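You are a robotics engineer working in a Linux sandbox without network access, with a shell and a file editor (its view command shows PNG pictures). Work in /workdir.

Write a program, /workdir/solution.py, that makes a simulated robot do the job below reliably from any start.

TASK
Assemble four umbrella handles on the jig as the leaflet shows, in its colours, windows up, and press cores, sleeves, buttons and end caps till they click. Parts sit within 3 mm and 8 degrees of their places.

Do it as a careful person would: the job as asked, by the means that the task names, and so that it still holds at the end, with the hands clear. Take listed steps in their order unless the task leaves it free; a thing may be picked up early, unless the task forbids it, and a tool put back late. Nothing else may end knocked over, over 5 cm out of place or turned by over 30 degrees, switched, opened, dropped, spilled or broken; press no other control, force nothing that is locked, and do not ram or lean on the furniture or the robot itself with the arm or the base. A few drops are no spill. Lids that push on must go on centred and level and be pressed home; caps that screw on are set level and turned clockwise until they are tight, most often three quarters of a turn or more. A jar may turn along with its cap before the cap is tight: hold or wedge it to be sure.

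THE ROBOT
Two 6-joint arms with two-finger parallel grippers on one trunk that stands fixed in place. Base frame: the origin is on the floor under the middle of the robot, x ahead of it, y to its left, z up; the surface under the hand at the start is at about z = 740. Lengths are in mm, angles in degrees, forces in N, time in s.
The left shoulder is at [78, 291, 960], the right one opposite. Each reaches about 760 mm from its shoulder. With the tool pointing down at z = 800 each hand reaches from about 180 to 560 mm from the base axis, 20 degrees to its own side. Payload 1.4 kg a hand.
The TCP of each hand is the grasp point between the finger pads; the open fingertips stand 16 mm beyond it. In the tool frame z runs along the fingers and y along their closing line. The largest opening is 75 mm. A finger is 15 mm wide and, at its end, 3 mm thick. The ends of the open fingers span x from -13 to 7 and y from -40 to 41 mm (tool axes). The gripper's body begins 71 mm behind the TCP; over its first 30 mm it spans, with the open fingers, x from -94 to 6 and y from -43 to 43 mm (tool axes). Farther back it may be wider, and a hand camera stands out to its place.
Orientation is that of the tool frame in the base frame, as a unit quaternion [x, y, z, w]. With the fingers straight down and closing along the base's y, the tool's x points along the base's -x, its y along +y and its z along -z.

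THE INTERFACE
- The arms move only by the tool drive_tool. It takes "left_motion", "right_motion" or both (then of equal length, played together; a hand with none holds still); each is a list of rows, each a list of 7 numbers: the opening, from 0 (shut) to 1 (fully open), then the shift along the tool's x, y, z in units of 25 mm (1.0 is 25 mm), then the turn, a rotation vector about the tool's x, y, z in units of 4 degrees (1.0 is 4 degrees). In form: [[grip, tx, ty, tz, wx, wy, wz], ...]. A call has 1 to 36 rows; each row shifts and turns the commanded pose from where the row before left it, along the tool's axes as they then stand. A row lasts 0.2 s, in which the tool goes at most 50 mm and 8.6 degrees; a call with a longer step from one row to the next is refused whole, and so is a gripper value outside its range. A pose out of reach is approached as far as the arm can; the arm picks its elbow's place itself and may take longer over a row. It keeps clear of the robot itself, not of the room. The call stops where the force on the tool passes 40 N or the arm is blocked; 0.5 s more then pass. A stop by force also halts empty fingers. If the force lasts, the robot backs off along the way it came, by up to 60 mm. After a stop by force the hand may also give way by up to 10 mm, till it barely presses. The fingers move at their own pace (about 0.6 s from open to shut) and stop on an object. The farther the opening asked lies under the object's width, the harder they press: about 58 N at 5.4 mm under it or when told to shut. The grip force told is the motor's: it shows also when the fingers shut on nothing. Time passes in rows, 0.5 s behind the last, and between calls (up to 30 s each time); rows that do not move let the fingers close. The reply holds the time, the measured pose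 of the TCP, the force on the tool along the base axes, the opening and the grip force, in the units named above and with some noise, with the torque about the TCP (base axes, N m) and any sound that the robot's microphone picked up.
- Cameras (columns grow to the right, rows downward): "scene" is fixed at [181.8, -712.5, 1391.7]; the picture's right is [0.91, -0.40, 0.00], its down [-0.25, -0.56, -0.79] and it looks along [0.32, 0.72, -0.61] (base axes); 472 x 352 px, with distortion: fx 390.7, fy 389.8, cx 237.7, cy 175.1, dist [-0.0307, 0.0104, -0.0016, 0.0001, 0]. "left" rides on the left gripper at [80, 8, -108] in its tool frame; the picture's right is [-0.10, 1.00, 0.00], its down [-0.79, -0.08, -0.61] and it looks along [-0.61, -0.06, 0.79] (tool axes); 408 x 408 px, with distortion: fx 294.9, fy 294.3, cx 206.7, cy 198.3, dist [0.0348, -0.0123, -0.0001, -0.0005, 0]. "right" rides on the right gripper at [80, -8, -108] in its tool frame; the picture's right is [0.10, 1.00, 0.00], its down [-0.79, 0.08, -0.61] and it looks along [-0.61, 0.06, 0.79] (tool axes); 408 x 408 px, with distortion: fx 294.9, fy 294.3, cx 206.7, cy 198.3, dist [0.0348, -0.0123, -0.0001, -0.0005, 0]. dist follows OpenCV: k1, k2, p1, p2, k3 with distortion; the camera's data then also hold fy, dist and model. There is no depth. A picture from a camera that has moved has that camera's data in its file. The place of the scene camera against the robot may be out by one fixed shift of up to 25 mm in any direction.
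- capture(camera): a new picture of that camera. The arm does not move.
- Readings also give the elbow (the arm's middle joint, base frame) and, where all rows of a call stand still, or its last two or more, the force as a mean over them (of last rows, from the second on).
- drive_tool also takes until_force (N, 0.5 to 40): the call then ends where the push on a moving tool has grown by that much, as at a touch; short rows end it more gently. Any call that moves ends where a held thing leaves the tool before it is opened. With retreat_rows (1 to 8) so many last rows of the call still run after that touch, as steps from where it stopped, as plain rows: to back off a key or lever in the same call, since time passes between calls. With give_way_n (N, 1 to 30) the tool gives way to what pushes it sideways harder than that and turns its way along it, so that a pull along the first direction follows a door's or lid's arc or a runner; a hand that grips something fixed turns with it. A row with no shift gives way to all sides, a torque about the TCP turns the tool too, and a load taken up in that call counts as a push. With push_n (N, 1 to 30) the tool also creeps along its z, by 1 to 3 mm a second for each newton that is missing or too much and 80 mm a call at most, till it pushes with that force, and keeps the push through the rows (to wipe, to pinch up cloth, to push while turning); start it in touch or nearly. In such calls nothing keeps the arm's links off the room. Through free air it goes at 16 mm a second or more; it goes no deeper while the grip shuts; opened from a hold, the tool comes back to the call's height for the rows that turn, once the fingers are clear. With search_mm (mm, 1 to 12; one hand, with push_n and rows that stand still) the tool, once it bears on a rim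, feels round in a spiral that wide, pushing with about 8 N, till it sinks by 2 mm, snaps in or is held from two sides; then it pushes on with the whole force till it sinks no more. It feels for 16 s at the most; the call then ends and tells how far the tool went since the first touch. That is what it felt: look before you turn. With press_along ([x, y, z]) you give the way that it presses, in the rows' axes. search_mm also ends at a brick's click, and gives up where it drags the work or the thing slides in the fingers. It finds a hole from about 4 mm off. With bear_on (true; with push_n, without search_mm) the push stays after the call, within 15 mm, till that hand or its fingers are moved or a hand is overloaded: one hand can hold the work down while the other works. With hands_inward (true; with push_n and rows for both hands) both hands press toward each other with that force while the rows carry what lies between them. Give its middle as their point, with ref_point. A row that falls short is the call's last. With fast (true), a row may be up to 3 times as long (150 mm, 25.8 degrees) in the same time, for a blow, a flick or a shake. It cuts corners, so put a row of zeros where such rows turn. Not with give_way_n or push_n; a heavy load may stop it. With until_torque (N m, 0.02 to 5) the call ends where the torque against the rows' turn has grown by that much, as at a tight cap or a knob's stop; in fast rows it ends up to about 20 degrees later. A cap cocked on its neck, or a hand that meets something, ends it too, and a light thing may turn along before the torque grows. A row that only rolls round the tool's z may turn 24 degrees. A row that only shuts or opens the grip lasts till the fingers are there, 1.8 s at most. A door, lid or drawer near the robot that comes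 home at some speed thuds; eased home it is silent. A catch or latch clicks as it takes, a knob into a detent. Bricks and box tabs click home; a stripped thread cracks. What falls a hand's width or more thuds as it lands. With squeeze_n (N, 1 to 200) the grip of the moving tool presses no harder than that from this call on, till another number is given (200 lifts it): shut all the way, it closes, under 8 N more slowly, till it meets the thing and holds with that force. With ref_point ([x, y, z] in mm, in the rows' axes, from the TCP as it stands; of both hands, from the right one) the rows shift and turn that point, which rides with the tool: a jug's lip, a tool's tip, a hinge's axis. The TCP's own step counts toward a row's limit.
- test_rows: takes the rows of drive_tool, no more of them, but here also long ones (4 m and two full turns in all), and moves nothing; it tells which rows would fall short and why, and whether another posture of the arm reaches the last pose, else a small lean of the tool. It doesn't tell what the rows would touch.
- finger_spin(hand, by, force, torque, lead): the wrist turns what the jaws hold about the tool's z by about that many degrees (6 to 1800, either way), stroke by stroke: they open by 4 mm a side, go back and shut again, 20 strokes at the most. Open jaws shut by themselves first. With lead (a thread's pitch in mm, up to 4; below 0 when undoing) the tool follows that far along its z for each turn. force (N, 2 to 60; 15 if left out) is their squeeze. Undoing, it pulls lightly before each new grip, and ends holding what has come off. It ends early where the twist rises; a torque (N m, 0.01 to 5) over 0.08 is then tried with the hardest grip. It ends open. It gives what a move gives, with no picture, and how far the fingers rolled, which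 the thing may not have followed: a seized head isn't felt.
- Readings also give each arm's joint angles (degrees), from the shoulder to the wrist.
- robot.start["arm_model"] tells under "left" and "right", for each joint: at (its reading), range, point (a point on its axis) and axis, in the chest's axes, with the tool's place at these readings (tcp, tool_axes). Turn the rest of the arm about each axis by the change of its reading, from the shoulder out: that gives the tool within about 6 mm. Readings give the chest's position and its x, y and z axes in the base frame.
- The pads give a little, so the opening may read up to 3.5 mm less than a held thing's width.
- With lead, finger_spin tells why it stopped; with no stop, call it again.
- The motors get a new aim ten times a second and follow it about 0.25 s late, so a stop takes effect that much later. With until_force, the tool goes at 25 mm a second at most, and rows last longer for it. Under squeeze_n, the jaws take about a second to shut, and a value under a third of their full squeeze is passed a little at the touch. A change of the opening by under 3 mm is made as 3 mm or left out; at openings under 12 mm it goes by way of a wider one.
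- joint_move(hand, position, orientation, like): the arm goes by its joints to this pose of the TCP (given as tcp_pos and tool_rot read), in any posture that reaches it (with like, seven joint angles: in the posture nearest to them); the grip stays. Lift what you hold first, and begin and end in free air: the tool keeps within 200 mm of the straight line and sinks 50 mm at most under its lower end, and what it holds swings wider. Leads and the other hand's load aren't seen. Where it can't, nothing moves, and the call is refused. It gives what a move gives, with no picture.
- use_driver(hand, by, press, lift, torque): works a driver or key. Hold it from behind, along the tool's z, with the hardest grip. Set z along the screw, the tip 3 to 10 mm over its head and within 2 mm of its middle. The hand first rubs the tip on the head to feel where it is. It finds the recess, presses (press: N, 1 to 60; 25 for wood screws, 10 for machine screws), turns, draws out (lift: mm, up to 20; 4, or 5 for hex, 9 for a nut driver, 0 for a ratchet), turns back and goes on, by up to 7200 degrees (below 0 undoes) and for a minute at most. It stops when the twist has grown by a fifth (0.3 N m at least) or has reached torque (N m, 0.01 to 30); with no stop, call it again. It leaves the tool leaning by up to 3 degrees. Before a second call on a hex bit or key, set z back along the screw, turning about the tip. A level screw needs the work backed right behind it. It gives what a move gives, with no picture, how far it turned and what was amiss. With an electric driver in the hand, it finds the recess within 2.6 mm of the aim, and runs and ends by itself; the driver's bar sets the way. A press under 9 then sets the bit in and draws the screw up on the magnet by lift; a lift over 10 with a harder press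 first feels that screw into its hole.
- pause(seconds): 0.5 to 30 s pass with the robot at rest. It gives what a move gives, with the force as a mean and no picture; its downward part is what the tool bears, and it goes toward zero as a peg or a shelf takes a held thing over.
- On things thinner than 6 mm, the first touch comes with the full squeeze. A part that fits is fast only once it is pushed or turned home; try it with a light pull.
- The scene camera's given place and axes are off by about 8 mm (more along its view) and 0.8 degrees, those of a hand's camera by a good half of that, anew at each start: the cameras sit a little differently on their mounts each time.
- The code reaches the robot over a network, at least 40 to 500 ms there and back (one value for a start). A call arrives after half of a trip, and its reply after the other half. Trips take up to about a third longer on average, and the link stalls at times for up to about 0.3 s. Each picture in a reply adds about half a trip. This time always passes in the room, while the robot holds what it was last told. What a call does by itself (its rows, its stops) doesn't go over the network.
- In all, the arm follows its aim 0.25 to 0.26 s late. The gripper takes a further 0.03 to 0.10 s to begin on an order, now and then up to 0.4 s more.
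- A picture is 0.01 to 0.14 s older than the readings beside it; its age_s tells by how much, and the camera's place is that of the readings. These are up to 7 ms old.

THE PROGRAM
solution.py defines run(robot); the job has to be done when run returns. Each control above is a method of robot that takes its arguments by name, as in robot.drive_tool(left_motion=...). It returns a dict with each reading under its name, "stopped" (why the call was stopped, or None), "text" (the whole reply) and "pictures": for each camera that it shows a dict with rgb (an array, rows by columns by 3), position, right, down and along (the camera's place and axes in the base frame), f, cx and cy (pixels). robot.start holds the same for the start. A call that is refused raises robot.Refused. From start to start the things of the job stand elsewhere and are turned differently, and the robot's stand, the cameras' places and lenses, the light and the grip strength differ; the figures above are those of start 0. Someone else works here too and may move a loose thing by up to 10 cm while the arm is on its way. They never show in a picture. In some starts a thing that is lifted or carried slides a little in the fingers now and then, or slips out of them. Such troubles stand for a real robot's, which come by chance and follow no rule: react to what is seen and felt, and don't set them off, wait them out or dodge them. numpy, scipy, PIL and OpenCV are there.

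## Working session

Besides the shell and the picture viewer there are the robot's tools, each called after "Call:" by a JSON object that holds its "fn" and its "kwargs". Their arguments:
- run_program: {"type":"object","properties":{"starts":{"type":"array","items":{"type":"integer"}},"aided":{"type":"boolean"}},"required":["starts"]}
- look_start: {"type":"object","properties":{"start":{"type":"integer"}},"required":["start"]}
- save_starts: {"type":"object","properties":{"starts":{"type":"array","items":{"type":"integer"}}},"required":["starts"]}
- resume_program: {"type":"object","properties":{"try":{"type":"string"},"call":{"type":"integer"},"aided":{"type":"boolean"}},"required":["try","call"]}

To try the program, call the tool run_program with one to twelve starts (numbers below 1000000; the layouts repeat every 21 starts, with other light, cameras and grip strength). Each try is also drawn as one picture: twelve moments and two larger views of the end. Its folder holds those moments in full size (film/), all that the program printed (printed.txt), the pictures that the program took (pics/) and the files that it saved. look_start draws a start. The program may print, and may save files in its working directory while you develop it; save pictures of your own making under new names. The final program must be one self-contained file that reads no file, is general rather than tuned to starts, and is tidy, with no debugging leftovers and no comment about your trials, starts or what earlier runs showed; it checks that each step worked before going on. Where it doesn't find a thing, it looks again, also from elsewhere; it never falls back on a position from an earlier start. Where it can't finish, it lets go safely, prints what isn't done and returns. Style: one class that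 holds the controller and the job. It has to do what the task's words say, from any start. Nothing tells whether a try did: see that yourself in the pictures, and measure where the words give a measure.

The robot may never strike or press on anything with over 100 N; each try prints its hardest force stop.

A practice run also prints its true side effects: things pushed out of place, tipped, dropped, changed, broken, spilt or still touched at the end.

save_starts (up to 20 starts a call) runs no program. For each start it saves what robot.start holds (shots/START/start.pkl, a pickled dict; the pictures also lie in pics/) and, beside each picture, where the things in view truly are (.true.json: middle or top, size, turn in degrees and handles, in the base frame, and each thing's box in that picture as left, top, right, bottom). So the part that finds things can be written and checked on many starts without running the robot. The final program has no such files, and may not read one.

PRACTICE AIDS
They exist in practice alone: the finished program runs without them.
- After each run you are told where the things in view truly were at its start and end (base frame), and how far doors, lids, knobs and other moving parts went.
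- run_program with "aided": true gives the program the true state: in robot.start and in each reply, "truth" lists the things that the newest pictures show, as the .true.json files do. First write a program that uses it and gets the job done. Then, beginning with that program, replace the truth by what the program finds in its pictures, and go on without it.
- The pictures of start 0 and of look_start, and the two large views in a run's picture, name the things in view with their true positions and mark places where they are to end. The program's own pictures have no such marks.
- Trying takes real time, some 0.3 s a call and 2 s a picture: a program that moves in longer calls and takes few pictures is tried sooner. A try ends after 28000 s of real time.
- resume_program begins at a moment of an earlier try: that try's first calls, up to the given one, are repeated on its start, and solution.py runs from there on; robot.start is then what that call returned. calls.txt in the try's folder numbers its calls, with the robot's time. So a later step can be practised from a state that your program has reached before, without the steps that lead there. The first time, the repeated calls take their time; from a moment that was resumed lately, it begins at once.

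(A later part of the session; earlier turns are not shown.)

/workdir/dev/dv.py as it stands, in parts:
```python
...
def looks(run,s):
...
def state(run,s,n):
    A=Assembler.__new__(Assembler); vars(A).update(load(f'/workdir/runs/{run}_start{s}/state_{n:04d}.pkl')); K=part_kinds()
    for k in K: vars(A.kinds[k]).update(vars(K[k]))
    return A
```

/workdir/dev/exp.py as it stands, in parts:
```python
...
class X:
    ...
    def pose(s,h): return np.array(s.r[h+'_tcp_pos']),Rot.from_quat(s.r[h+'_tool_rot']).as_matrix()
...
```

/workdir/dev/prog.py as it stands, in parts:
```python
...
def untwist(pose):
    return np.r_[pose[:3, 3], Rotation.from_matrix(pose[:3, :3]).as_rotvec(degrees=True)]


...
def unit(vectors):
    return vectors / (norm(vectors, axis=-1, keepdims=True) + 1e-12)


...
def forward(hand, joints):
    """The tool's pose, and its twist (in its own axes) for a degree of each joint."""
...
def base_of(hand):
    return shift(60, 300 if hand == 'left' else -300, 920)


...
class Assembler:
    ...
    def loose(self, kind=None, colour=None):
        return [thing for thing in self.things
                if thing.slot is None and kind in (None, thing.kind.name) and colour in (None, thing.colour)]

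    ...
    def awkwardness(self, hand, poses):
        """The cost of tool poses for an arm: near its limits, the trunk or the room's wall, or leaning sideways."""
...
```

```bash
cd /workdir && cat dev/dv.py dev/sv.py tmp/c8.py tmp/v1.py tmp/s1.py; cat src/a_geom.py | sed -n 1,120p
```

```text
import os; os.environ["OPENBLAS_NUM_THREADS"]="1"
import sys,pickle,glob,inspect,time
from prog import *
cv2.setNumThreads(1)
np.set_printoptions(precision=2,suppress=True,linewidth=200)
def load(f): return pickle.load(open(f,'rb'))
def campose(p): return frame(Rotation.from_matrix(np.c_[p['right'],p['down'],p['along']]).as_matrix(),p['position'])
NOM={'right':twist([80.37,-8.28,-107.76,-30.58,-27.75,81.13]),'left':twist([78.79,7.66,-107.94,-28.45,-31.37,91.8])}
def draw(v,items,s=2,gamma=True,crop=None,size=None):
    im=v.lens['rgb'][:,:,::-1]
    if gamma: im=(255*(im/255.)**.6).astype(np.uint8)
    im=cv2.resize(np.ascontiguousarray(im),None,fx=s,fy=s,interpolation=cv2.INTER_CUBIC)
    for it in items:
        T,m=it[:2]; col=it[2] if len(it)>2 else (0,255,0)
        e=visible(v,T,m,it[3] if len(it)>3 else None)[0]
        for u in project(v.lens,apply(T,e[:,:3])): cv2.circle(im,tuple(np.round(((u+.5)*s-.5)*16).astype(int)),11,col,-1,cv2.LINE_AA,4)
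    if size:
        c=project(v.lens,items[0][0][:3,3]) if crop is None else np.array(crop)
        im=cv2.getRectSubPix(im,(size,size),tuple(map(float,c*s)))
    return np.ascontiguousarray(im[::-1,::-1])
def grid(ims,cols):
    H=max(i.shape[0] for i in ims);W=max(i.shape[1] for i in ims);o=np.zeros((H*((len(ims)+cols-1)//cols),W*cols,3),np.uint8)
    for k,i in enumerate(ims): o[k//cols*H:k//cols*H+i.shape[0],k%cols*W:k%cols*W+i.shape[1]]=i
    return o
def label(im,t): cv2.putText(im,t,(3,13),0,.45,(0,0,0),3); cv2.putText(im,t,(3,13),0,.45,(0,255,255),1); return im
def shapefit(items,build,fixed=(),widths=(2,1.5,1,1,1),sd=1.,par=None):
    """items: dict(v,T,T0,cov,[blk]); optimises poses T and the keyword parameters of build"""
    p0={k:v.default for k,v in inspect.signature(build).parameters.items()}; p0.update(par or {}); par=dict(p0); names=[k for k in par if k not in fixed]; N=len(names)
    for w in widths:
        m=build(**par); ms=[build(**{**par,k:par[k]+1e-3}) for k in names]
        H=np.eye(N)/sd**2; g=np.array([p0[k]-par[k] for k in names])/sd**2; back=[]; allr=[]
        for d in items:
            v,T=d['v'],d['T']; e,ix=visible(v,T,m,d.get('blk'))
            if len(e)<8: continue
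            u,n,Jp=outline(v,T,e); r,q=match(v,u,n,w); Js=[]
            for m2 in ms:
                if len(m2.edges)!=len(m.edges): Js.append(0*r); continue
                de=(m2.edges-m.edges)[ix]/1e-3; dirn=(e[:,:3]-m.edges[ix,:3])/np.where(e[:,6:7]==0,1,e[:,6:7])
                Js.append((Jp[:,:3]*(de[:,:3]+dirn*de[:,6:7])).sum(1))
            Js=np.stack(Js,1); ww=e[:,7]*q/(1+(2*r/w)**2)/(.7*w)**2; I=inv(d['cov'])
            A=Jp.T@(Jp*ww[:,None])+I; B=Jp.T@(Js*ww[:,None]); b=Jp.T@(ww*r)+I@untwist(inv(T)@d['T0'])
            H+=Js.T@(Js*ww[:,None])-B.T@inv(A)@B; g+=Js.T@(ww*r)-B.T@inv(A)@b; back.append((d,A,B,b)); allr.append(np.c_[ix,r,q])
            d['Q']=e[:,7]@(q*np.exp(-.5*(r/.8)**2))/e[:,7].sum()
        s=np.linalg.solve(H,g)
        for k,x in zip(names,s): par[k]+=x
        for d,A,B,b in back: d['T']=d['T']@twist(np.linalg.solve(A,b-B@s))
    print(', '.join('%s=%.2f'%(k,par[k]) for k in par)); print('  sd',np.sqrt(np.diag(inv(H)))); print('  Q',np.percentile([d.get('Q',0) for d in items],[0,10,50,90]))
    return par,np.vstack(allr)
import json
def looks(run,s):
    L=[]
    with open(glob.glob(f'/workdir/runs/{run}_start{s}')[0]+'/looks.pkl','rb') as f:
        while True:
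            try: L.append(pickle.load(f)); L[-1]['dir']=f'/workdir/runs/{run}_start{s}'
            except EOFError: break
    P=sorted([f[:-4] for f in glob.glob(L[0]['dir']+'/pics/*.png') if '/000_' not in f],key=lambda f:int(f.split('/')[-1].split('_')[0])); N=sorted({d['n'] for d in L}); P=P[len(P)-len(N):]
    M=dict(zip(N,P))
    for d in L: d['file']=M[d['n']]
    return L
def lview(d):
    b=d['file']; assert b.endswith(d['h']); p=json.load(open(b+'.json')); p['rgb']=cv2.imread(b+'.png')[:,:,::-1].copy()
    v=prepare(p,d['table']); v.pose=d['pose']; v.hand=d['h']; v.gap=d['gap']; v.joints=d['q']; v.command=d['c']; v.n=d['n']
    F=combine([(inv(d['camera']),finger_shape(d['gap']))]); v.blockers,v.free=F.planes,~cover(v,F.solids,3); return v
def state(run,s,n):
    A=Assembler.__new__(Assembler); vars(A).update(load(f'/workdir/runs/{run}_start{s}/state_{n:04d}.pkl')); K=part_kinds()
    for k in K: vars(A.kinds[k]).update(vars(K[k]))
    return A
import sys;sys.path.insert(0,'/workdir/dev')
from dv import *
import json
SETS={0:'020',1:'020',3:'020',5:'020',8:'020',10:'020',11:'020',13:'020',14:'020',2:'021',4:'021',6:'021',16:'021',18:'021',7:'011',9:'011',12:'011',15:'011',17:'011',19:'011'}
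class Fake:
    def __init__(s,start): s.start=start
    def capture(s,camera): return dict(pictures={camera:s.d['pic']})
def truth(s,D=()):
    T=[]
    for t in sum([json.load(open(f))['things'] for f in glob.glob(f'/workdir/shots/{s%21}/pics/*.true.json')],[])+sum([d['truth'] or [] for d in D],[]):
        if not any(t['name']==o['name'] and norm(np.subtract(t['centre'],o['centre']))<5 for o in T): T.append(t)
    return T
def survey(s,run=None,cls=None):
    run=run or SETS[s]; R=f'/workdir/runs/{run}_start{s}/'
    D=[dict(load(f),f=f) for f in sorted(glob.glob(R+'cap*')) if 'survey' in f or 'jig' in f]
    A=(cls or Assembler)(Fake(load(R+'start.pkl')))
    if run=='011':
        e,dd,cams=load('/workdir/dev/est011.pkl')[s]
        for h in HANDS: A.arms[h].table=cams[h]
    else:
        st=load(R+'state_setup.pkl'); e,dd=st['errors'],st['doubt']
        for h in HANDS: A.arms[h].camera=st['arms'][h].camera; A.arms[h].table=st['arms'][h].table
    A.errors,A.doubt=e,dd; V=[]
    for d in D:
        A.robot.d=d; a=A.arms[d['h']]; a.command=d['c']; a.gap=d['gap']; v=A.look(d['h']); v.f=d['f']; V.append(v)
    if run=='011':
        for h in HANDS: A.calibrate_camera(h,[v for v in V if v.hand==h][:6]); A.balance_colours(h,[v for v in V if v.hand==h])
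    return A,V,truth(s,D)
def mosaic(A,V,x0=170,x1=780,y0=-620,y1=680,step=2.,z=745):
    X,Y=np.meshgrid(np.arange(x1,x0,-step),np.arange(y1,y0,-step),indexing='ij'); G=np.stack([X,Y,0*X+z],-1)
    out=np.zeros(X.shape+(3,)); best=np.zeros(X.shape)
    for v in V:
        P=apply(inv(v.pose),G); u=project(v.lens,P); hand=cover(v,[apply(inv(A.arms[v.hand].camera),q) for q in finger_shape(v.gap).solids],3)
        ok=(P[...,2]>50)&(u>0).all(-1)&(u<407).all(-1)&(sample(hand.astype(np.uint8),u,0)==0)&(norm(P[...,:2],axis=-1)<1.1*P[...,2])
        w=ok*(v.pose[2,3]-z)/norm(P,axis=-1)**2; m=w>best; best[m]=w[m]; out[m]=sample(v.rgb,u)[m]
    return np.ascontiguousarray(np.clip(out[...,::-1]*1.15,0,255).astype(np.uint8))
def stock(s):
    A=Assembler.__new__(Assembler); vars(A).update(load(f'/workdir/tmp/stock{s}.pkl')); K=part_kinds()
    for k in K: vars(A.kinds[k]).update(vars(K[k]))
    return A
# replay of the calibration with the new code
from v1 import *
from sv import Fake
import c2
def replay(run,s,cls=Assembler):
    L=looks(run,s); R=L[0]['dir']; calls=load(sorted(glob.glob(R+'/survey_*'))[0])['calls']; A=cls(Fake(load(R+'/start.pkl'))); V=[]; D={}
    for d in L: D.setdefault(d['n'],d)
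    for n in calls:
        d=D[n]; a=A.arms[d['h']]; A.robot.d=dict(pic=lview(d).lens); a.command=d['c']; a.gap=d['gap']; v=A.look(d['h']); v.n=n; v.truth=d['truth']; V.append(v)
    for h in HANDS:
        own=[v for v in V[:22] if v.hand==h]; A.calibrate_camera(h,own[:7]); A.balance_colours(h,own)
    cnt={h:0 for h in HANDS}; res=''
    for v in V[22:]:
        vars(v).update(vars(prepare(v.lens,A.arms[v.hand].table))); A.place_view(v)
        r=A.sight_jig(v) if cnt[v.hand] else A.find_jig(v); cnt[v.hand]+=r; res+=v.hand[0].upper() if r else v.hand[0]
    A.sightings=None
    for v in V: A.place_view(v)
    return A,V,res
if __name__=='__main__':
  run=sys.argv[1]
  for s in map(int,sys.argv[2:]):
    t=time.time(); A,V,res=replay(run,s); O=load(f'tmp/cal{run}_{s}.pkl')
    for o in O:
        a=A.arms[o['h']]; a.joints=a.anchor=o['q']; a.command=o['c']; o['N']=A.tool(o['h'])@a.camera
    print(s,res,'old',c2.errs(O,'pose'),'| new',c2.errs(O,'N'),'raw',c2.errs(O,'N',False),'%.0fs'%(time.time()-t),flush=True)
import sys;sys.path.insert(0,'/workdir/dev')
from dv import *
def view(f):
    d=load(f); v=prepare(d['pic'],d['table']); v.pose=d['pose']; v.blockers=finger_shape(d['gap']).planes@d['camera']; return d,v
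if __name__=='__main__':
    out,s,cols,size=sys.argv[1],float(sys.argv[2]),int(sys.argv[3]),int(sys.argv[4]); ims=[]
    for pat in sys.argv[5:]:
        for f in sorted(glob.glob(pat)):
            d,v=view(f); c=project(v.lens,apply(inv(d['camera']),(0,0,12)))
            ims.append(label(draw(v,[],s,crop=c,size=size),f.split('/')[1][4:]+' '+f.split('/')[-1][4:-4]))
    cv2.imwrite(out,grid(ims,cols))
# usage: run start call[:x,y]...   draws looks with the model of the jig and held part
from v1 import *
run,s=sys.argv[1],int(sys.argv[2]); L=looks(run,s); K=part_kinds(); ims=[]
size=int(os.environ.get('SZ',400)); sc=float(os.environ.get('SC',3)); ov=int(os.environ.get('OV',1))
for a in sys.argv[3:]:
    n=int(a); n=min({d['n'] for d in L},key=lambda m:abs(m-n)); D=[d for d in L if d['n']==n]; d=D[-1]; v=lview(d); items=[]
    loc=[e for e in D if e['tag']=='loc']
    if loc: items.append((inv(loc[-1]['pose'])@loc[-1]['thing'],K[loc[-1]['kind']].shape,(0,255,0)))
    elif d['grip'] is not None: items.append((inv(d['camera'])@d['grip'],K[d['held']].shape,(0,255,0)))
    items.append((inv(d['pose'])@d['jig'],jig_shape(),(0,0,255)))
    c=project(v.lens,items[0][0][:3,3]) if len(items)>1 else project(v.lens,apply(inv(d['camera']),(0,0,40)))
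    ims.append(label(draw(v,items if ov else [],sc,crop=c,size=size),'%d %s'%(n,d['h'])))
cv2.imwrite('tmp/o.png',grid(ims,int(os.environ.get('COLS',4))))
"""Assembles four umbrella handles on the jig: cores, catches, sleeves, buttons, end caps.

Lengths are in mm and angles in degrees.  A pose is a 4 x 4 matrix.  The frame of the jig and of
every part has x along the pegs toward the jig's wall and z up, as the part sits when assembled.
"""
from contextlib import suppress
from functools import partial
from itertools import product
from types import SimpleNamespace as Record

import cv2
import numpy as np
from numpy.linalg import inv, norm
from scipy.linalg import block_diag
from scipy.spatial import ConvexHull
from scipy.spatial.transform import Rotation

# ---------------------------------------------------------------------------------- poses


def frame(rotation=None, position=(0, 0, 0)):
    pose = np.eye(4)
    pose[:3, 3] = position
    if rotation is not None:
        pose[:3, :3] = rotation
    return pose


def twist(vector):
    """The pose for a shift (three numbers) and a rotation vector (three more)."""
    return frame(cv2.Rodrigues(np.radians(np.array(vector[3:], float)))[0], vector[:3])


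def untwist(pose):
    return np.r_[pose[:3, 3], Rotation.from_matrix(pose[:3, :3]).as_rotvec(degrees=True)]


def shift(x=0., y=0., z=0.):
    return frame(position=(x, y, z))


def turn(axis, angle):
    return twist(np.r_[0, 0, 0, np.eye(3)['xyz'.index(axis)] * angle])


def apply(pose, points):
    """Points under a pose, or under each of a stack of poses."""
    moved = np.asarray(points, float) @ np.swapaxes(pose[..., :3, :3], -1, -2)
    return moved + (pose[:3, 3] if pose.ndim == 2 else pose[..., None, :3, 3])


def unit(vectors):
    return vectors / (norm(vectors, axis=-1, keepdims=True) + 1e-12)


def skew(v):
    return np.array([[0, -v[2], v[1]], [v[2], 0, -v[0]], [-v[1], v[0], 0]])


def adjoint(pose):
    """Takes a small twist about the axes of `pose` to the same twist in its parent frame."""
    rotation = pose[:3, :3]
    return np.block([[rotation, np.radians(skew(pose[:3, 3]) @ rotation)], [np.zeros((3, 3)), rotation]])


def spread(shifts, turns):
    """The covariance of a twist with these standard deviations."""
    return np.diag(np.r_[np.broadcast_to(shifts, 3), np.broadcast_to(turns, 3)].astype(float) ** 2)


# ---------------------------------------------------------------------------------- arms

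MIRROR = {'right': np.ones((4, 4)), 'left': np.outer([1, -1, 1, 1], [1, -1, 1, 1])}
AXES = np.array([[0, 0, 1], [0, 1, 0], [0, 1, 0], [0, 1, 0], [1, 0, 0], [0, 1, 0]], float)
PIVOTS = np.array([[60, -300, 960], [80, -300, 960], [80, -300, 1224], [20, -300, 1469],
                   [20, -300, 1543], [20, -300, 1543]], float)
TOOL_AT_ZERO = frame([[1, 0, 0], [0, 0, 1], [0, -1, 0]], (64, -133.7, 1543))
LOWEST_JOINTS = np.array([-70, -60, 36, -84, 20, -113])
HIGHEST_JOINTS = np.array([100, 110, 168, 84, 160, 113])
DOWN = turn('y', 180)


def forward(hand, joints):
    """The tool's pose, and its twist (in its own axes) for a degree of each joint."""
    pose, axes, pivots = np.eye(4), [], []
    for axis, pivot, angle in zip(AXES, PIVOTS, joints):
        axes.append(pose[:3, :3] @ axis)
        pivots.append(apply(pose, pivot))
        rotation = cv2.Rodrigues(axis * np.radians(angle))[0]
        pose = pose @ frame(rotation, pivot - rotation @ pivot)
    pose = pose @ TOOL_AT_ZERO
    shifts = np.radians(np.cross(axes, pose[:3, 3] - pivots)) @ pose[:3, :3]
    signs = MIRROR[hand][0, :3]
    jacobian = np.c_[shifts * signs, np.array(axes) @ pose[:3, :3] * signs * signs[1]].T
    return pose * MIRROR[hand], jacobian


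def inverse(hand, poses):
    """The joint angles for tool poses, and how many degrees they stay inside their limits."""
    poses = poses * MIRROR[hand]
    x, y, z, tip = (poses[..., :3, i] for i in range(4))
    wrist = tip - 44 * x - 166.3 * z - PIVOTS[0]
    heading = np.arctan2(wrist[..., 1], wrist[..., 0])
    across = np.stack([-np.sin(heading), np.cos(heading), 0 * heading], -1)
    slope = np.arctan2(np.cos(heading) * z[..., 0] + np.sin(heading) * z[..., 1], z[..., 2])
    slope = (slope + np.pi / 2) % (2 * np.pi) - np.pi / 2
    out = np.hypot(wrist[..., 0], wrist[..., 1]) - 20 - 74 * np.sin(slope)
    up = wrist[..., 2] - 74 * np.cos(slope)
    upper, fore, kink = 264, np.hypot(60, 245), np.arctan2(60, 245)
    stretch = (out ** 2 + up ** 2 - upper ** 2 - fore ** 2) / (2 * upper * fore)
    bend = np.arccos(np.clip(stretch, -1, .96))
    shoulder = np.arctan2(out, up) - np.arctan2(fore * np.sin(bend), upper + fore * np.cos(bend))
    joints = np.degrees(np.stack([
        heading, shoulder, bend + kink, slope - shoulder - bend - kink,
        np.arccos(np.clip((across * z).sum(-1), -1, 1)),
        np.arctan2((across * x).sum(-1), (across * y).sum(-1))], -1))
    room = np.minimum(joints - LOWEST_JOINTS, HIGHEST_JOINTS - joints).min(-1)
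    return joints, room - 60 * np.maximum(stretch - .96, 0)
```

```bash
cd /workdir && grep -n -B12 -A25 "robot's body" runs/025_start39/out.txt | cut -c1-260 | head -90; grep -n -B3 -A8 "robot's body" runs/025_start28/out.txt | cut -c1-260 | head -40
```

```text
581-   slide 27.3 (0.4 2.4) r[-0.2 -1.9  0.2] -> 26.0 (0.9 1.2) r[ 0.1  0.5 -0.4]
582-   nudge (2.5, 1.5) 21.1 (-0.1 2.2) r[-0.2 -0.4 -0.2]
583-   slide 21.1 (-0.1 2.2) r[-0.2 -0.4 -0.2] -> 19.1 (0.3 1.6) r[-0.2  0.6 -0.2]
584-   slide 19.1 (0.3 1.6) r[-0.2  0.6 -0.2] -> 18.7 (0.5 1.3) r[ 0.   0.7 -0.3]
585-   nudge (2.5, 1.5) 10.4 (-0.5 1.8) r[-0.4 -1.  -0.1]
586-   slide 10.4 (-0.5 1.8) r[-0.4 -1.  -0.1] -> 7.6 (0.7 1.3) r[-0.3  0.6 -0.2]
587-   slide 7.6 (0.7 1.3) r[-0.3  0.6 -0.2] -> 6.9 (0.5 1.3) r[-0.1  0.6 -0.4]
588-   nudge (2.5, 1.5) 1.9 (0.3 1.0) r[-0.5 -0.3 -0.1]
589-   [1338] REPLY heard: snap
590-  press[1339] True at [16. -0. -0.] of 23.5 [ 1.68  0.09 -0.03]
591-  MOUNTED sleeve 2 clicks 7
592-== button 0  call 1342 t 2411 cpu 208 MB 295
593:   [1346] REPLY right hand out of reach, approached as far as the arm can: row 8 (row 8: the arm would meet the robot's body; short by 2.0 mm and 4.0 degrees)
594-Trying again: the arm met something on its way
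595-   in steer < move < travel < look_at < inspect < fit_part < persist call 1346
596:   [1348] REPLY right hand out of reach, approached as far as the arm can: row 1 (row 1: the arm would meet the robot's body; short by 5.0 mm and 1.0 degrees)
597-   in steer < move < travel < look_at < inspect < fit_part < persist call 1348
598:   [1350] REPLY right hand out of reach, approached as far as the arm can: row 1 (row 1: the arm would meet the robot's body; short by 5.0 mm and 1.0 degrees)
599-   in steer < move < travel < look_at < inspect < fit_part < persist call 1350
600:   [1352] REPLY right hand out of reach, approached as far as the arm can: row 1 (row 1: the arm would meet the robot's body; short by 5.0 mm and 1.0 degrees)
601-Stopped: the arm met something on its way
602-Not done: catch of handle 4, sleeve of handle 4, button of handle 1, button of handle 2, button of handle 3, button of handle 4, cap of handle 1, cap of handle 2, cap of handle 3, cap of handle 4
603-== end  call 1352 t 2428 cpu 209 MB 295
604-drag left [ 0.06  0.6  -0.6   0.6   0.2   0.1  -0.02 -0.13  0.3   0.08 -0.09  0.07]
605-drag right [ 0.1   0.39 -0.6   0.59  0.04  0.05  0.01 -0.13 -0.05  0.16  0.15 -0.07]
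381-   settle 0.80 in 1
382-  STAGED beige catch (411 385 746) yaw 101 tilt 76 s0.59 call 718
383-== catch 0  call 718 t 1059 cpu 54 MB 297
384:   [725] REPLY left hand out of reach, approached as far as the arm can: row 10 (row 10: the arm would meet the robot's body; short by 1.0 mm and 4.0 degrees)
385-Trying again: the arm met something on its way
386-   in steer < move < travel < look_at < inspect < fit_part < persist call 725
387-== catch 0  call 727 t 1079 cpu 55 MB 297
388-  inspect[727+6] beige catch (411 385 746) yaw 101 tilt 76 s0.59 -> (411 386 751) yaw -168 tilt 92 s0.78 | true beige catch (418 378 751) yaw 11.0 tilt 90
389-  stage? beige catch (411 386 751) yaw -168 tilt 92 s0.78 direct None
390-  pick[733] left cost 3.0 w 17.2 open 31.2 [  0.    9.4  13.6 -55.8 -55.8 -76.9] tool [-18.  14. 101.]
391-   locate[736] catch Q 0.56 [-2.13  0.6   0.79 -1.38 -1.35  0.88]  | true beige catch (418 378 751) yaw 11.0 tilt 90
392-   locate[738] catch Q 0.66 [ 0.25  0.95 -1.37 -1.41  0.58  0.31]  | true beige catch (418 378 751) yaw 11.0 tilt 90
--
782-      yellow button (408 -318 745) yaw -16 tilt 3 s0.94
783-  inspect[1425+13] beige catch (408 -315 751) yaw 82 tilt 1 s0.37 -> NONE | no truth near
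784-== catch 3  call 1438 t 2102 cpu 96 MB 297
785:   [1440] REPLY left hand out of reach, approached as far as the arm can: row 10 (row 10: the arm would meet the robot's body; short by 13.0 mm and 1.0 degrees)
786-Trying again: the arm met something on its way
787-   in steer < move < travel < look_at < inspect < fit_part < persist call 1440
788-== catch 3  call 1442 t 2111 cpu 96 MB 297
789-STOCK call 1489 fixtures [[284.0, -181.0, 745.0], 'tray (469 -163 752) yaw -30 tilt 1', [484.0, 426.0, 745.0], [695.0, 601.0, 745.0], [685.0, 732.0, 880.0], [722.0, 223.0, 880.0]]
790-      black sleeve (295 453 771) yaw 14 tilt 1 s0.86
791-      blue sleeve (276 579 761) yaw 11 tilt 2 s0.92
792-      pink sleeve (281 513 771) yaw 13 tilt 2 s0.98
793-      teal sleeve (310 393 770) yaw 13 tilt 1 s0.99
--
800-      white button (321 -95 742) yaw 145 tilt 1 s0.80
801-      black button (309 212 744) yaw 5 tilt 2 s0.95
802-      yellow button (408 -319 745) yaw -11 tilt 1 s1.02
803:   [1496] REPLY left hand out of reach, approached as far as the arm can: row 5 (row 5: the arm would meet the robot's body; short by 1.0 mm and 4.0 degrees)
804-Trying again: the arm met something on its way
805-   in steer < move < travel < look_at < inspect < fit_part < persist call 1496
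806-== catch 3  call 1498 t 2182 cpu 105 MB 297
807-STOCK call 1545 fixtures [[285.0, -180.0, 745.0], [285.0, 556.0, 745.0], [317.0, 372.0, 745.0], 'tray (469 -161 752) yaw -30 tilt 1', [484.0, 427.0, 745.0], [695.0, 594.0, 745.0], [693.0, 732.0, 880.0], [722.0, 226.0, 880.0]]
808-      black sleeve (297 452 768) yaw 13 tilt 0 s0.89
809-      blue sleeve (269 573 769) yaw 13 tilt 2 s1.01
810-      pink sleeve (282 513 770) yaw 13 tilt 1 s0.95
811-      teal sleeve (311 392 770) yaw 13 tilt 1 s1.06
```

```bash
cd /workdir && sed -n 1344,1352p runs/025_start39/calls.txt | cut -c1-300; cat > tmp/b1.py <<'E'
from v1 import *
A=state('025',39,1352)
for h,a in A.arms.items(): print(h,a.joints,a.command,forward(h,a.joints)[0][:3,3],untwist(forward(h,a.joints)[0]@DOWN)[3:]); P=forward(h,a.joints)[0]; print(' cam',P@(80,0,-108,1),'body',P@(-38,0,-53,1), A.awkwardness(h,P[None]))
A=state('025',39,1342)
for h,a in A.arms.items(): print(h,a.joints,forward(h,a.joints)[0][:3,3])
for t in A.loose('button'): print(t.colour,t.pose[:3,3])
E
python tmp/b1.py; grep -h "robot's body" runs/02[2-5]*/out.txt | cut -c1-200 | wc -l; grep -c "robot's body" runs/02[2-5]*/out.txt | grep -v ":0"
```

```text
1344 2418.4 s drive_tool
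1345 2418.7 s capture
1346 2421.3 s drive_tool
1347 2422.5 s drive_tool
1348 2423.6 s drive_tool
1349 2424.9 s drive_tool
1350 2425.9 s drive_tool
1351 2427.1 s drive_tool
1352 2428.1 s drive_tool
left [-24.24   3.23 108.12  68.69  91.13   0.79] [-23.66   3.02 108.4   68.58  90.82   1.52] [278.41 401.28 950.02] [ 1.11  0.27 25.03]
 cam [ 206.87  365.52 1058.03    1.  ] body [ 313.3   416.42 1002.99    1.  ] [0.16]
right [ -5.39  -9.9  143.72  37.13  86.19   7.8 ] [ -5.39  -9.9  143.72  37.13  86.19   7.8 ] [ 248.31 -300.7   850.29] [  4.    -8.98 -12.86]
 cam [ 153.74 -288.09  944.96    1.  ] body [ 276.28 -312.05  908.1     1.  ] [inf]
left [33.7  50.03 68.67 50.06 95.9  31.7 ] [453.08  30.71 820.11]
right [-30.46   3.24 107.75  62.81  89.78  -3.59] [ 289.5  -437.42  948.22]
red [ 297.63 -278.03  746.35]
white [ 577.39 -362.62  743.5 ]
black [ 460.53 -307.26  762.62]
yellow [ 624.26 -123.54  743.51]
14
runs/022_start13/out.txt:4
runs/022_start3/out.txt:3
runs/025_start28/out.txt:3
runs/025_start39/out.txt:4
```

```bash
cd /workdir && ls runs/025_start38 | grep -v state_ ; grep -n "REPLY" runs/025_start38/out.txt | grep -v "heard: snap" | cut -c1-220 | head -20; grep -n -E "STAGED|Trying" runs/025_start38/out.txt | cut -c1-150 | head -70
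```

```text
calls.txt
film
film.png
looks.pkl
out.txt
pics
printed.txt
solution.py
start.pkl
survey_0076.pkl
589:   [1059] REPLY the left forearm leant on something, up to 12 N
590:   [1061] REPLY the left forearm leant on something, up to 9 N
594:   [1063] REPLY the left forearm leant on something, up to 24 N
596:   [1065] REPLY the left forearm leant on something, up to 33 N | stopped in row 6 (left hand): the arm was blocked (forearm on something outside); the commanded pose is now the measured one
599:   [1066] REPLY the left forearm leant on something, up to 7 N
601:   [1070] REPLY the left forearm leant on something, up to 14 N
605:   [1074] REPLY the left forearm leant on something, up to 23 N | stopped in row 14 (left hand): the arm was blocked (forearm on something outside); the commanded pose is now the measured one
609:   [1079] REPLY the left forearm leant on something, up to 10 N
610:   [1081] REPLY the left forearm leant on something, up to 8 N
688:   [1235] REPLY the left forearm leant on something, up to 36 N | stopped in row 8 (left hand): the arm was blocked; the commanded pose is now the measured one
691:   [1236] REPLY the left forearm leant on something, up to 9 N
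43:  STAGED black button (304 143 744) yaw -135 tilt 0 s0.85 call 98
49:Trying again: the button is not where it was seen
57:Trying again: the button is not where it was seen
69:  STAGED yellow button (494 -533 743) yaw -105 tilt 1 s0.70 call 153
80:  STAGED black core (360 88 758) yaw 45 tilt 0 s0.86 call 179
302:  STAGED beige catch (550 -290 751) yaw -105 tilt 1 s0.82 call 545
473:  STAGED red button (303 58 747) yaw 105 tilt 0 s0.85 call 823
478:Trying again: the button is not where it was seen
565:  STAGED white button (387 197 758) yaw -15 tilt 110 s0.77 call 1012
577:  STAGED white button (442 575 750) yaw 149 tilt 22 s0.66 call 1040
586:Trying again: the fingers do not get round the button
597:Trying again: the arm met something on its way
606:Trying again: the arm met something on its way
620:  STAGED white button (337 29 745) yaw 41 tilt 88 s0.69 call 1101
629:Trying again: the fingers do not get round the button
641:  STAGED white button (386 198 745) yaw 8 tilt 94 s0.65 call 1143
650:Trying again: the fingers do not get round the button
662:  STAGED white button (361 492 743) yaw -10 tilt 80 s0.68 call 1187
671:Trying again: the fingers do not get round the button
683:  STAGED white button (360 494 743) yaw -176 tilt 91 s0.75 call 1230
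689:Trying again: the arm met something on its way
702:  STAGED white button (360 115 747) yaw -36 tilt 86 s0.61 call 1261
711:Trying again: the fingers do not get round the button
760:Trying again: the fingers do not get round the button
770:Trying again: the fingers do not get round the button
780:Trying again: the fingers do not get round the button
791:Trying again: the fingers do not get round the button
802:Trying again: the fingers missed the button
812:Trying again: the fingers do not get round the button
822:Trying again: the fingers do not get round the button
832:Trying again: the fingers do not get round the button
843:Trying again: the fingers do not get round the button
854:Trying again: the fingers do not get round the button
864:Trying again: the fingers do not get round the button
913:  STAGED yellow button (279 115 746) yaw 165 tilt 109 s0.95 call 1653
925:  STAGED yellow button (305 59 746) yaw -30 tilt 21 s0.82 call 1676
934:Trying again: the fingers do not get round the button
```

```bash
cd /workdir && sed -n 578,612p runs/025_start38/out.txt | cut -c1-200; cat > tmp/b2.py <<'E'
from v1 import *
L=looks('025',38); A=state('025',38,1040); print('wall',A.wall,'jig',A.jig[:3,3])
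seen=set()
for d in L:
    if (1040<d['n']<1090 or 1228<d['n']<1240) and d['n'] not in seen:
        seen.add(d['n']); P=forward(d['h'],d['q'])[0]; w=P@(-44,0,-240,1); f=w[:2]+135*unit(w[:2]-base_of(d['h'])[:2,3])
        print(d['n'],d['h'],d['q'],'tcp',P[:3,3],'wrist',w[:3],'fore',f,'cam',(P@(80,0,-108,1))[1],'body',(P@(-38,0,-53,1))[1])
E
python tmp/b2.py
```

```text
== button 1  call 1040 t 1653 cpu 72 MB 290
  inspect[1040+4] white button (442 575 750) yaw 149 tilt 22 s0.66 -> (439 561 746) yaw 128 tilt 88 s0.69 | true white button (413 571 746) yaw -47.0 tilt 90
  stage? white button (439 561 746) yaw 128 tilt 88 s0.69 direct None
  pick[1044] left cost 7.0 w 8.4 open 22.4 [ -0.5  15.   -0.    0.  127.3 127.3] tool [  1.  -4. -52.]
   locate[1046] button Q 0.72 [6.04 3.15 3.67 0.66 0.24 0.17]  | true white button (413 571 746) yaw -47.0 tilt 90
   locate[1048] button Q 0.73 [1.19 2.14 0.25 1.5  0.36 0.88]  | true white button (413 571 746) yaw -47.0 tilt 90
   locate[1050] button Q 0.71 [ 1.7   2.36 -0.28  0.93  0.3   0.21]  | true white button (413 571 746) yaw -47.0 tilt 90
   settle 12.06 in 6
Trying again: the fingers do not get round the button
   in pick < shift_aside < fit_part < persist call 1056
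== button 1  call 1058 t 1687 cpu 76 MB 290
   [1059] REPLY the left forearm leant on something, up to 12 N
   [1061] REPLY the left forearm leant on something, up to 9 N
  inspect[1058+4] white button (436 571 753) yaw 129 tilt 91 s0.69 -> (438 567 743) yaw 131 tilt 89 s0.66 | true white button (413 571 746) yaw -47.0 tilt 90
  stage? white button (438 567 743) yaw 131 tilt 89 s0.66 direct None
  pick[1062] left cost 7.6 w 8.4 open 22.4 [  0.5  15.   -0.  -90.   -0.    0. ] tool [  1.  -2. 131.]
   [1063] REPLY the left forearm leant on something, up to 24 N
   locate[1064] button Q 0.84 [ 0.39  1.71 -1.15 -1.46 -1.01 -0.97]  | true white button (413 571 746) yaw -47.0 tilt 90
   [1065] REPLY the left forearm leant on something, up to 33 N | stopped in row 6 (left hand): the arm was blocked (forearm on something outside); the commanded pose is now the measured one
Trying again: the arm met something on its way
   in steer < move < pick < shift_aside < fit_part < persist call 1065
   [1066] REPLY the left forearm leant on something, up to 7 N
== button 1  call 1067 t 1713 cpu 78 MB 290
   [1070] REPLY the left forearm leant on something, up to 14 N
  inspect[1067+6] white button (437 566 745) yaw 130 tilt 87 s0.66 -> (439 567 744) yaw 133 tilt 90 s0.64 | true white button (413 571 746) yaw -47.0 tilt 90
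  stage? white button (439 567 744) yaw 133 tilt 90 s0.64 direct None
  pick[1073] left cost 8.5 w 16.3 open 30.3 [  0.   15.    0.5 -69.3 -69.3 -69.3] tool [ 0.  0. 43.]
   [1074] REPLY the left forearm leant on something, up to 23 N | stopped in row 14 (left hand): the arm was blocked (forearm on something outside); the commanded pose is now the measured one
Trying again: the arm met something on its way
   in steer < move < travel < pick < shift_aside < fit_part < persist call 1074
== button 1  call 1076 t 1731 cpu 80 MB 290
   [1079] REPLY the left forearm leant on something, up to 10 N
   [1081] REPLY the left forearm leant on something, up to 8 N
  inspect[1076+6] white button (439 567 744) yaw 133 tilt 90 s0.64 -> (438 567 745) yaw 131 tilt 89 s0.69 | true white button (413 571 746) yaw -47.0 tilt 90
  stage? white button (438 567 745) yaw 131 tilt 89 s0.69 direct None
wall 726.0 jig [518.45  11.11 781.83]
1042 left [-36.38  43.33  70.09  61.19  88.61  -8.13] tcp [404.08 556.25 866.28] wrist [ 421.1   568.27 1109.38] fore [529.46 648.78] cam 514.6950374298525 body 572.2153212983528
1044 left [-34.67  32.12  92.77  45.59 104.    99.4 ] tcp [425.76 550.65 851.4 ] wrist [ 395.9   510.61 1090.23] fore [510.27 582.33] cam 465.4443765084995 body 560.853208485326
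1046 left [-31.43  42.46  82.35  52.24  89.14 -82.41] tcp [414.21 564.63 823.28] wrist [ 429.45  527.04 1063.88] fore [544.47 597.72] cam 625.2911163557965 body 534.3458247489976
1048 left [-31.4   46.17  82.38  50.17  88.72 -82.9 ] tcp [414.25 563.04 795.76] wrist [ 434.25  530.37 1036.73] fore [549.21 601.14] cam 626.4501660306782 body 533.6850615634253
1050 left [-31.07  49.42  80.87  49.84  91.85 -81.71] tcp [411.05 568.59 780.27] wrist [ 443.41  528.22 1018.72] fore [559.41 597.27] cam 627.5449615689537 body 537.8234079132233
1060 left [-38.39  39.48  80.48  56.17  93.06  63.32] tcp [413.35 541.18 850.51] wrist [ 399.56  564.01 1093.04] fore [506.13 646.88] cam 454.0926852496451 body 573.813491606667
1062 left [-36.78  42.11  75.64  68.37  84.89 -73.79] tcp [366.95 563.47 854.15] wrist [ 409.88  569.72 1094.26] fore [516.79 652.14] cam 625.6003312800419 body 548.0353329448153
1064 left [-38.63  40.8   81.81  53.24  92.31  87.24] tcp [432.13 549.72 836.92] wrist [ 398.73  566.88 1078.02] fore [504.77 650.43] cam 476.8269496471637 body 576.359865557487
1071 left [-37.22  42.55  75.86  59.31  91.54   8.25] tcp [386.54 545.69 848.77] wrist [ 413.63  566.12 1090.4 ] fore [521.5  647.29] cam 483.8000449358485 body 570.3495127563232
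1073 left [-36.04  41.97  77.58  72.5   83.73 -82.69] tcp [354.73 545.67 850.11] wrist [ 410.33  564.89 1086.91] fore [518.02 646.31] cam 625.245269402968 body 529.8159154664926
1080 left [-37.15  44.91  75.06  60.3   94.75  50.83] tcp [406.72 537.32 834.17] wrist [ 421.23  566.04 1076.04] fore [529.93 646.1 ] cam 450.6984890354701 body 571.8698918668063
1082 left [-36.81  43.35  75.59  58.56  85.73 -65.82] tcp [393.55 584.15 842.58] wrist [ 412.75  570.82 1085.46] fore [519.83 653.03] cam 626.5600608868685 body 567.4886720604239
1084 left [-36.67  26.8  117.64  -2.71  96.     2.84] tcp [407.25 577.54 815.92] wrist [ 329.89  491.37 1030.69] fore [440.02 569.46] cam 488.2823119409941 body 572.8193352542158
1086 left [-36.14  30.76 120.57  -8.93  96.32   0.81] tcp [401.97 571.62 784.16] wrist [ 327.78  485.49 1000.07] fore [438.76 562.36] cam 485.1511355046807 body 566.1216535268743
1088 left [-36.11  34.96 120.23 -13.06  95.03   2.35] tcp [408.79 570.24 762.84] wrist [329.53 488.6  978.68] fore [440.14 566.  ] cam 483.956916871662 body 566.2544679132221
1232 left [-32.83  20.52 110.17  48.06  86.37 -92.85] tcp [331.75 514.96 850.35] wrist [ 341.02  486.84 1092.54] fore [453.44 561.59] cam 588.6630361258738 body 484.276636849004
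1234 left [-35.95  21.38 109.32  44.46  94.93  38.89] tcp [332.84 481.53 847.51] wrist [ 339.9   495.16 1091.02] fore [450.64 572.37] cam 391.95281355522116 body 511.6628450097448
```

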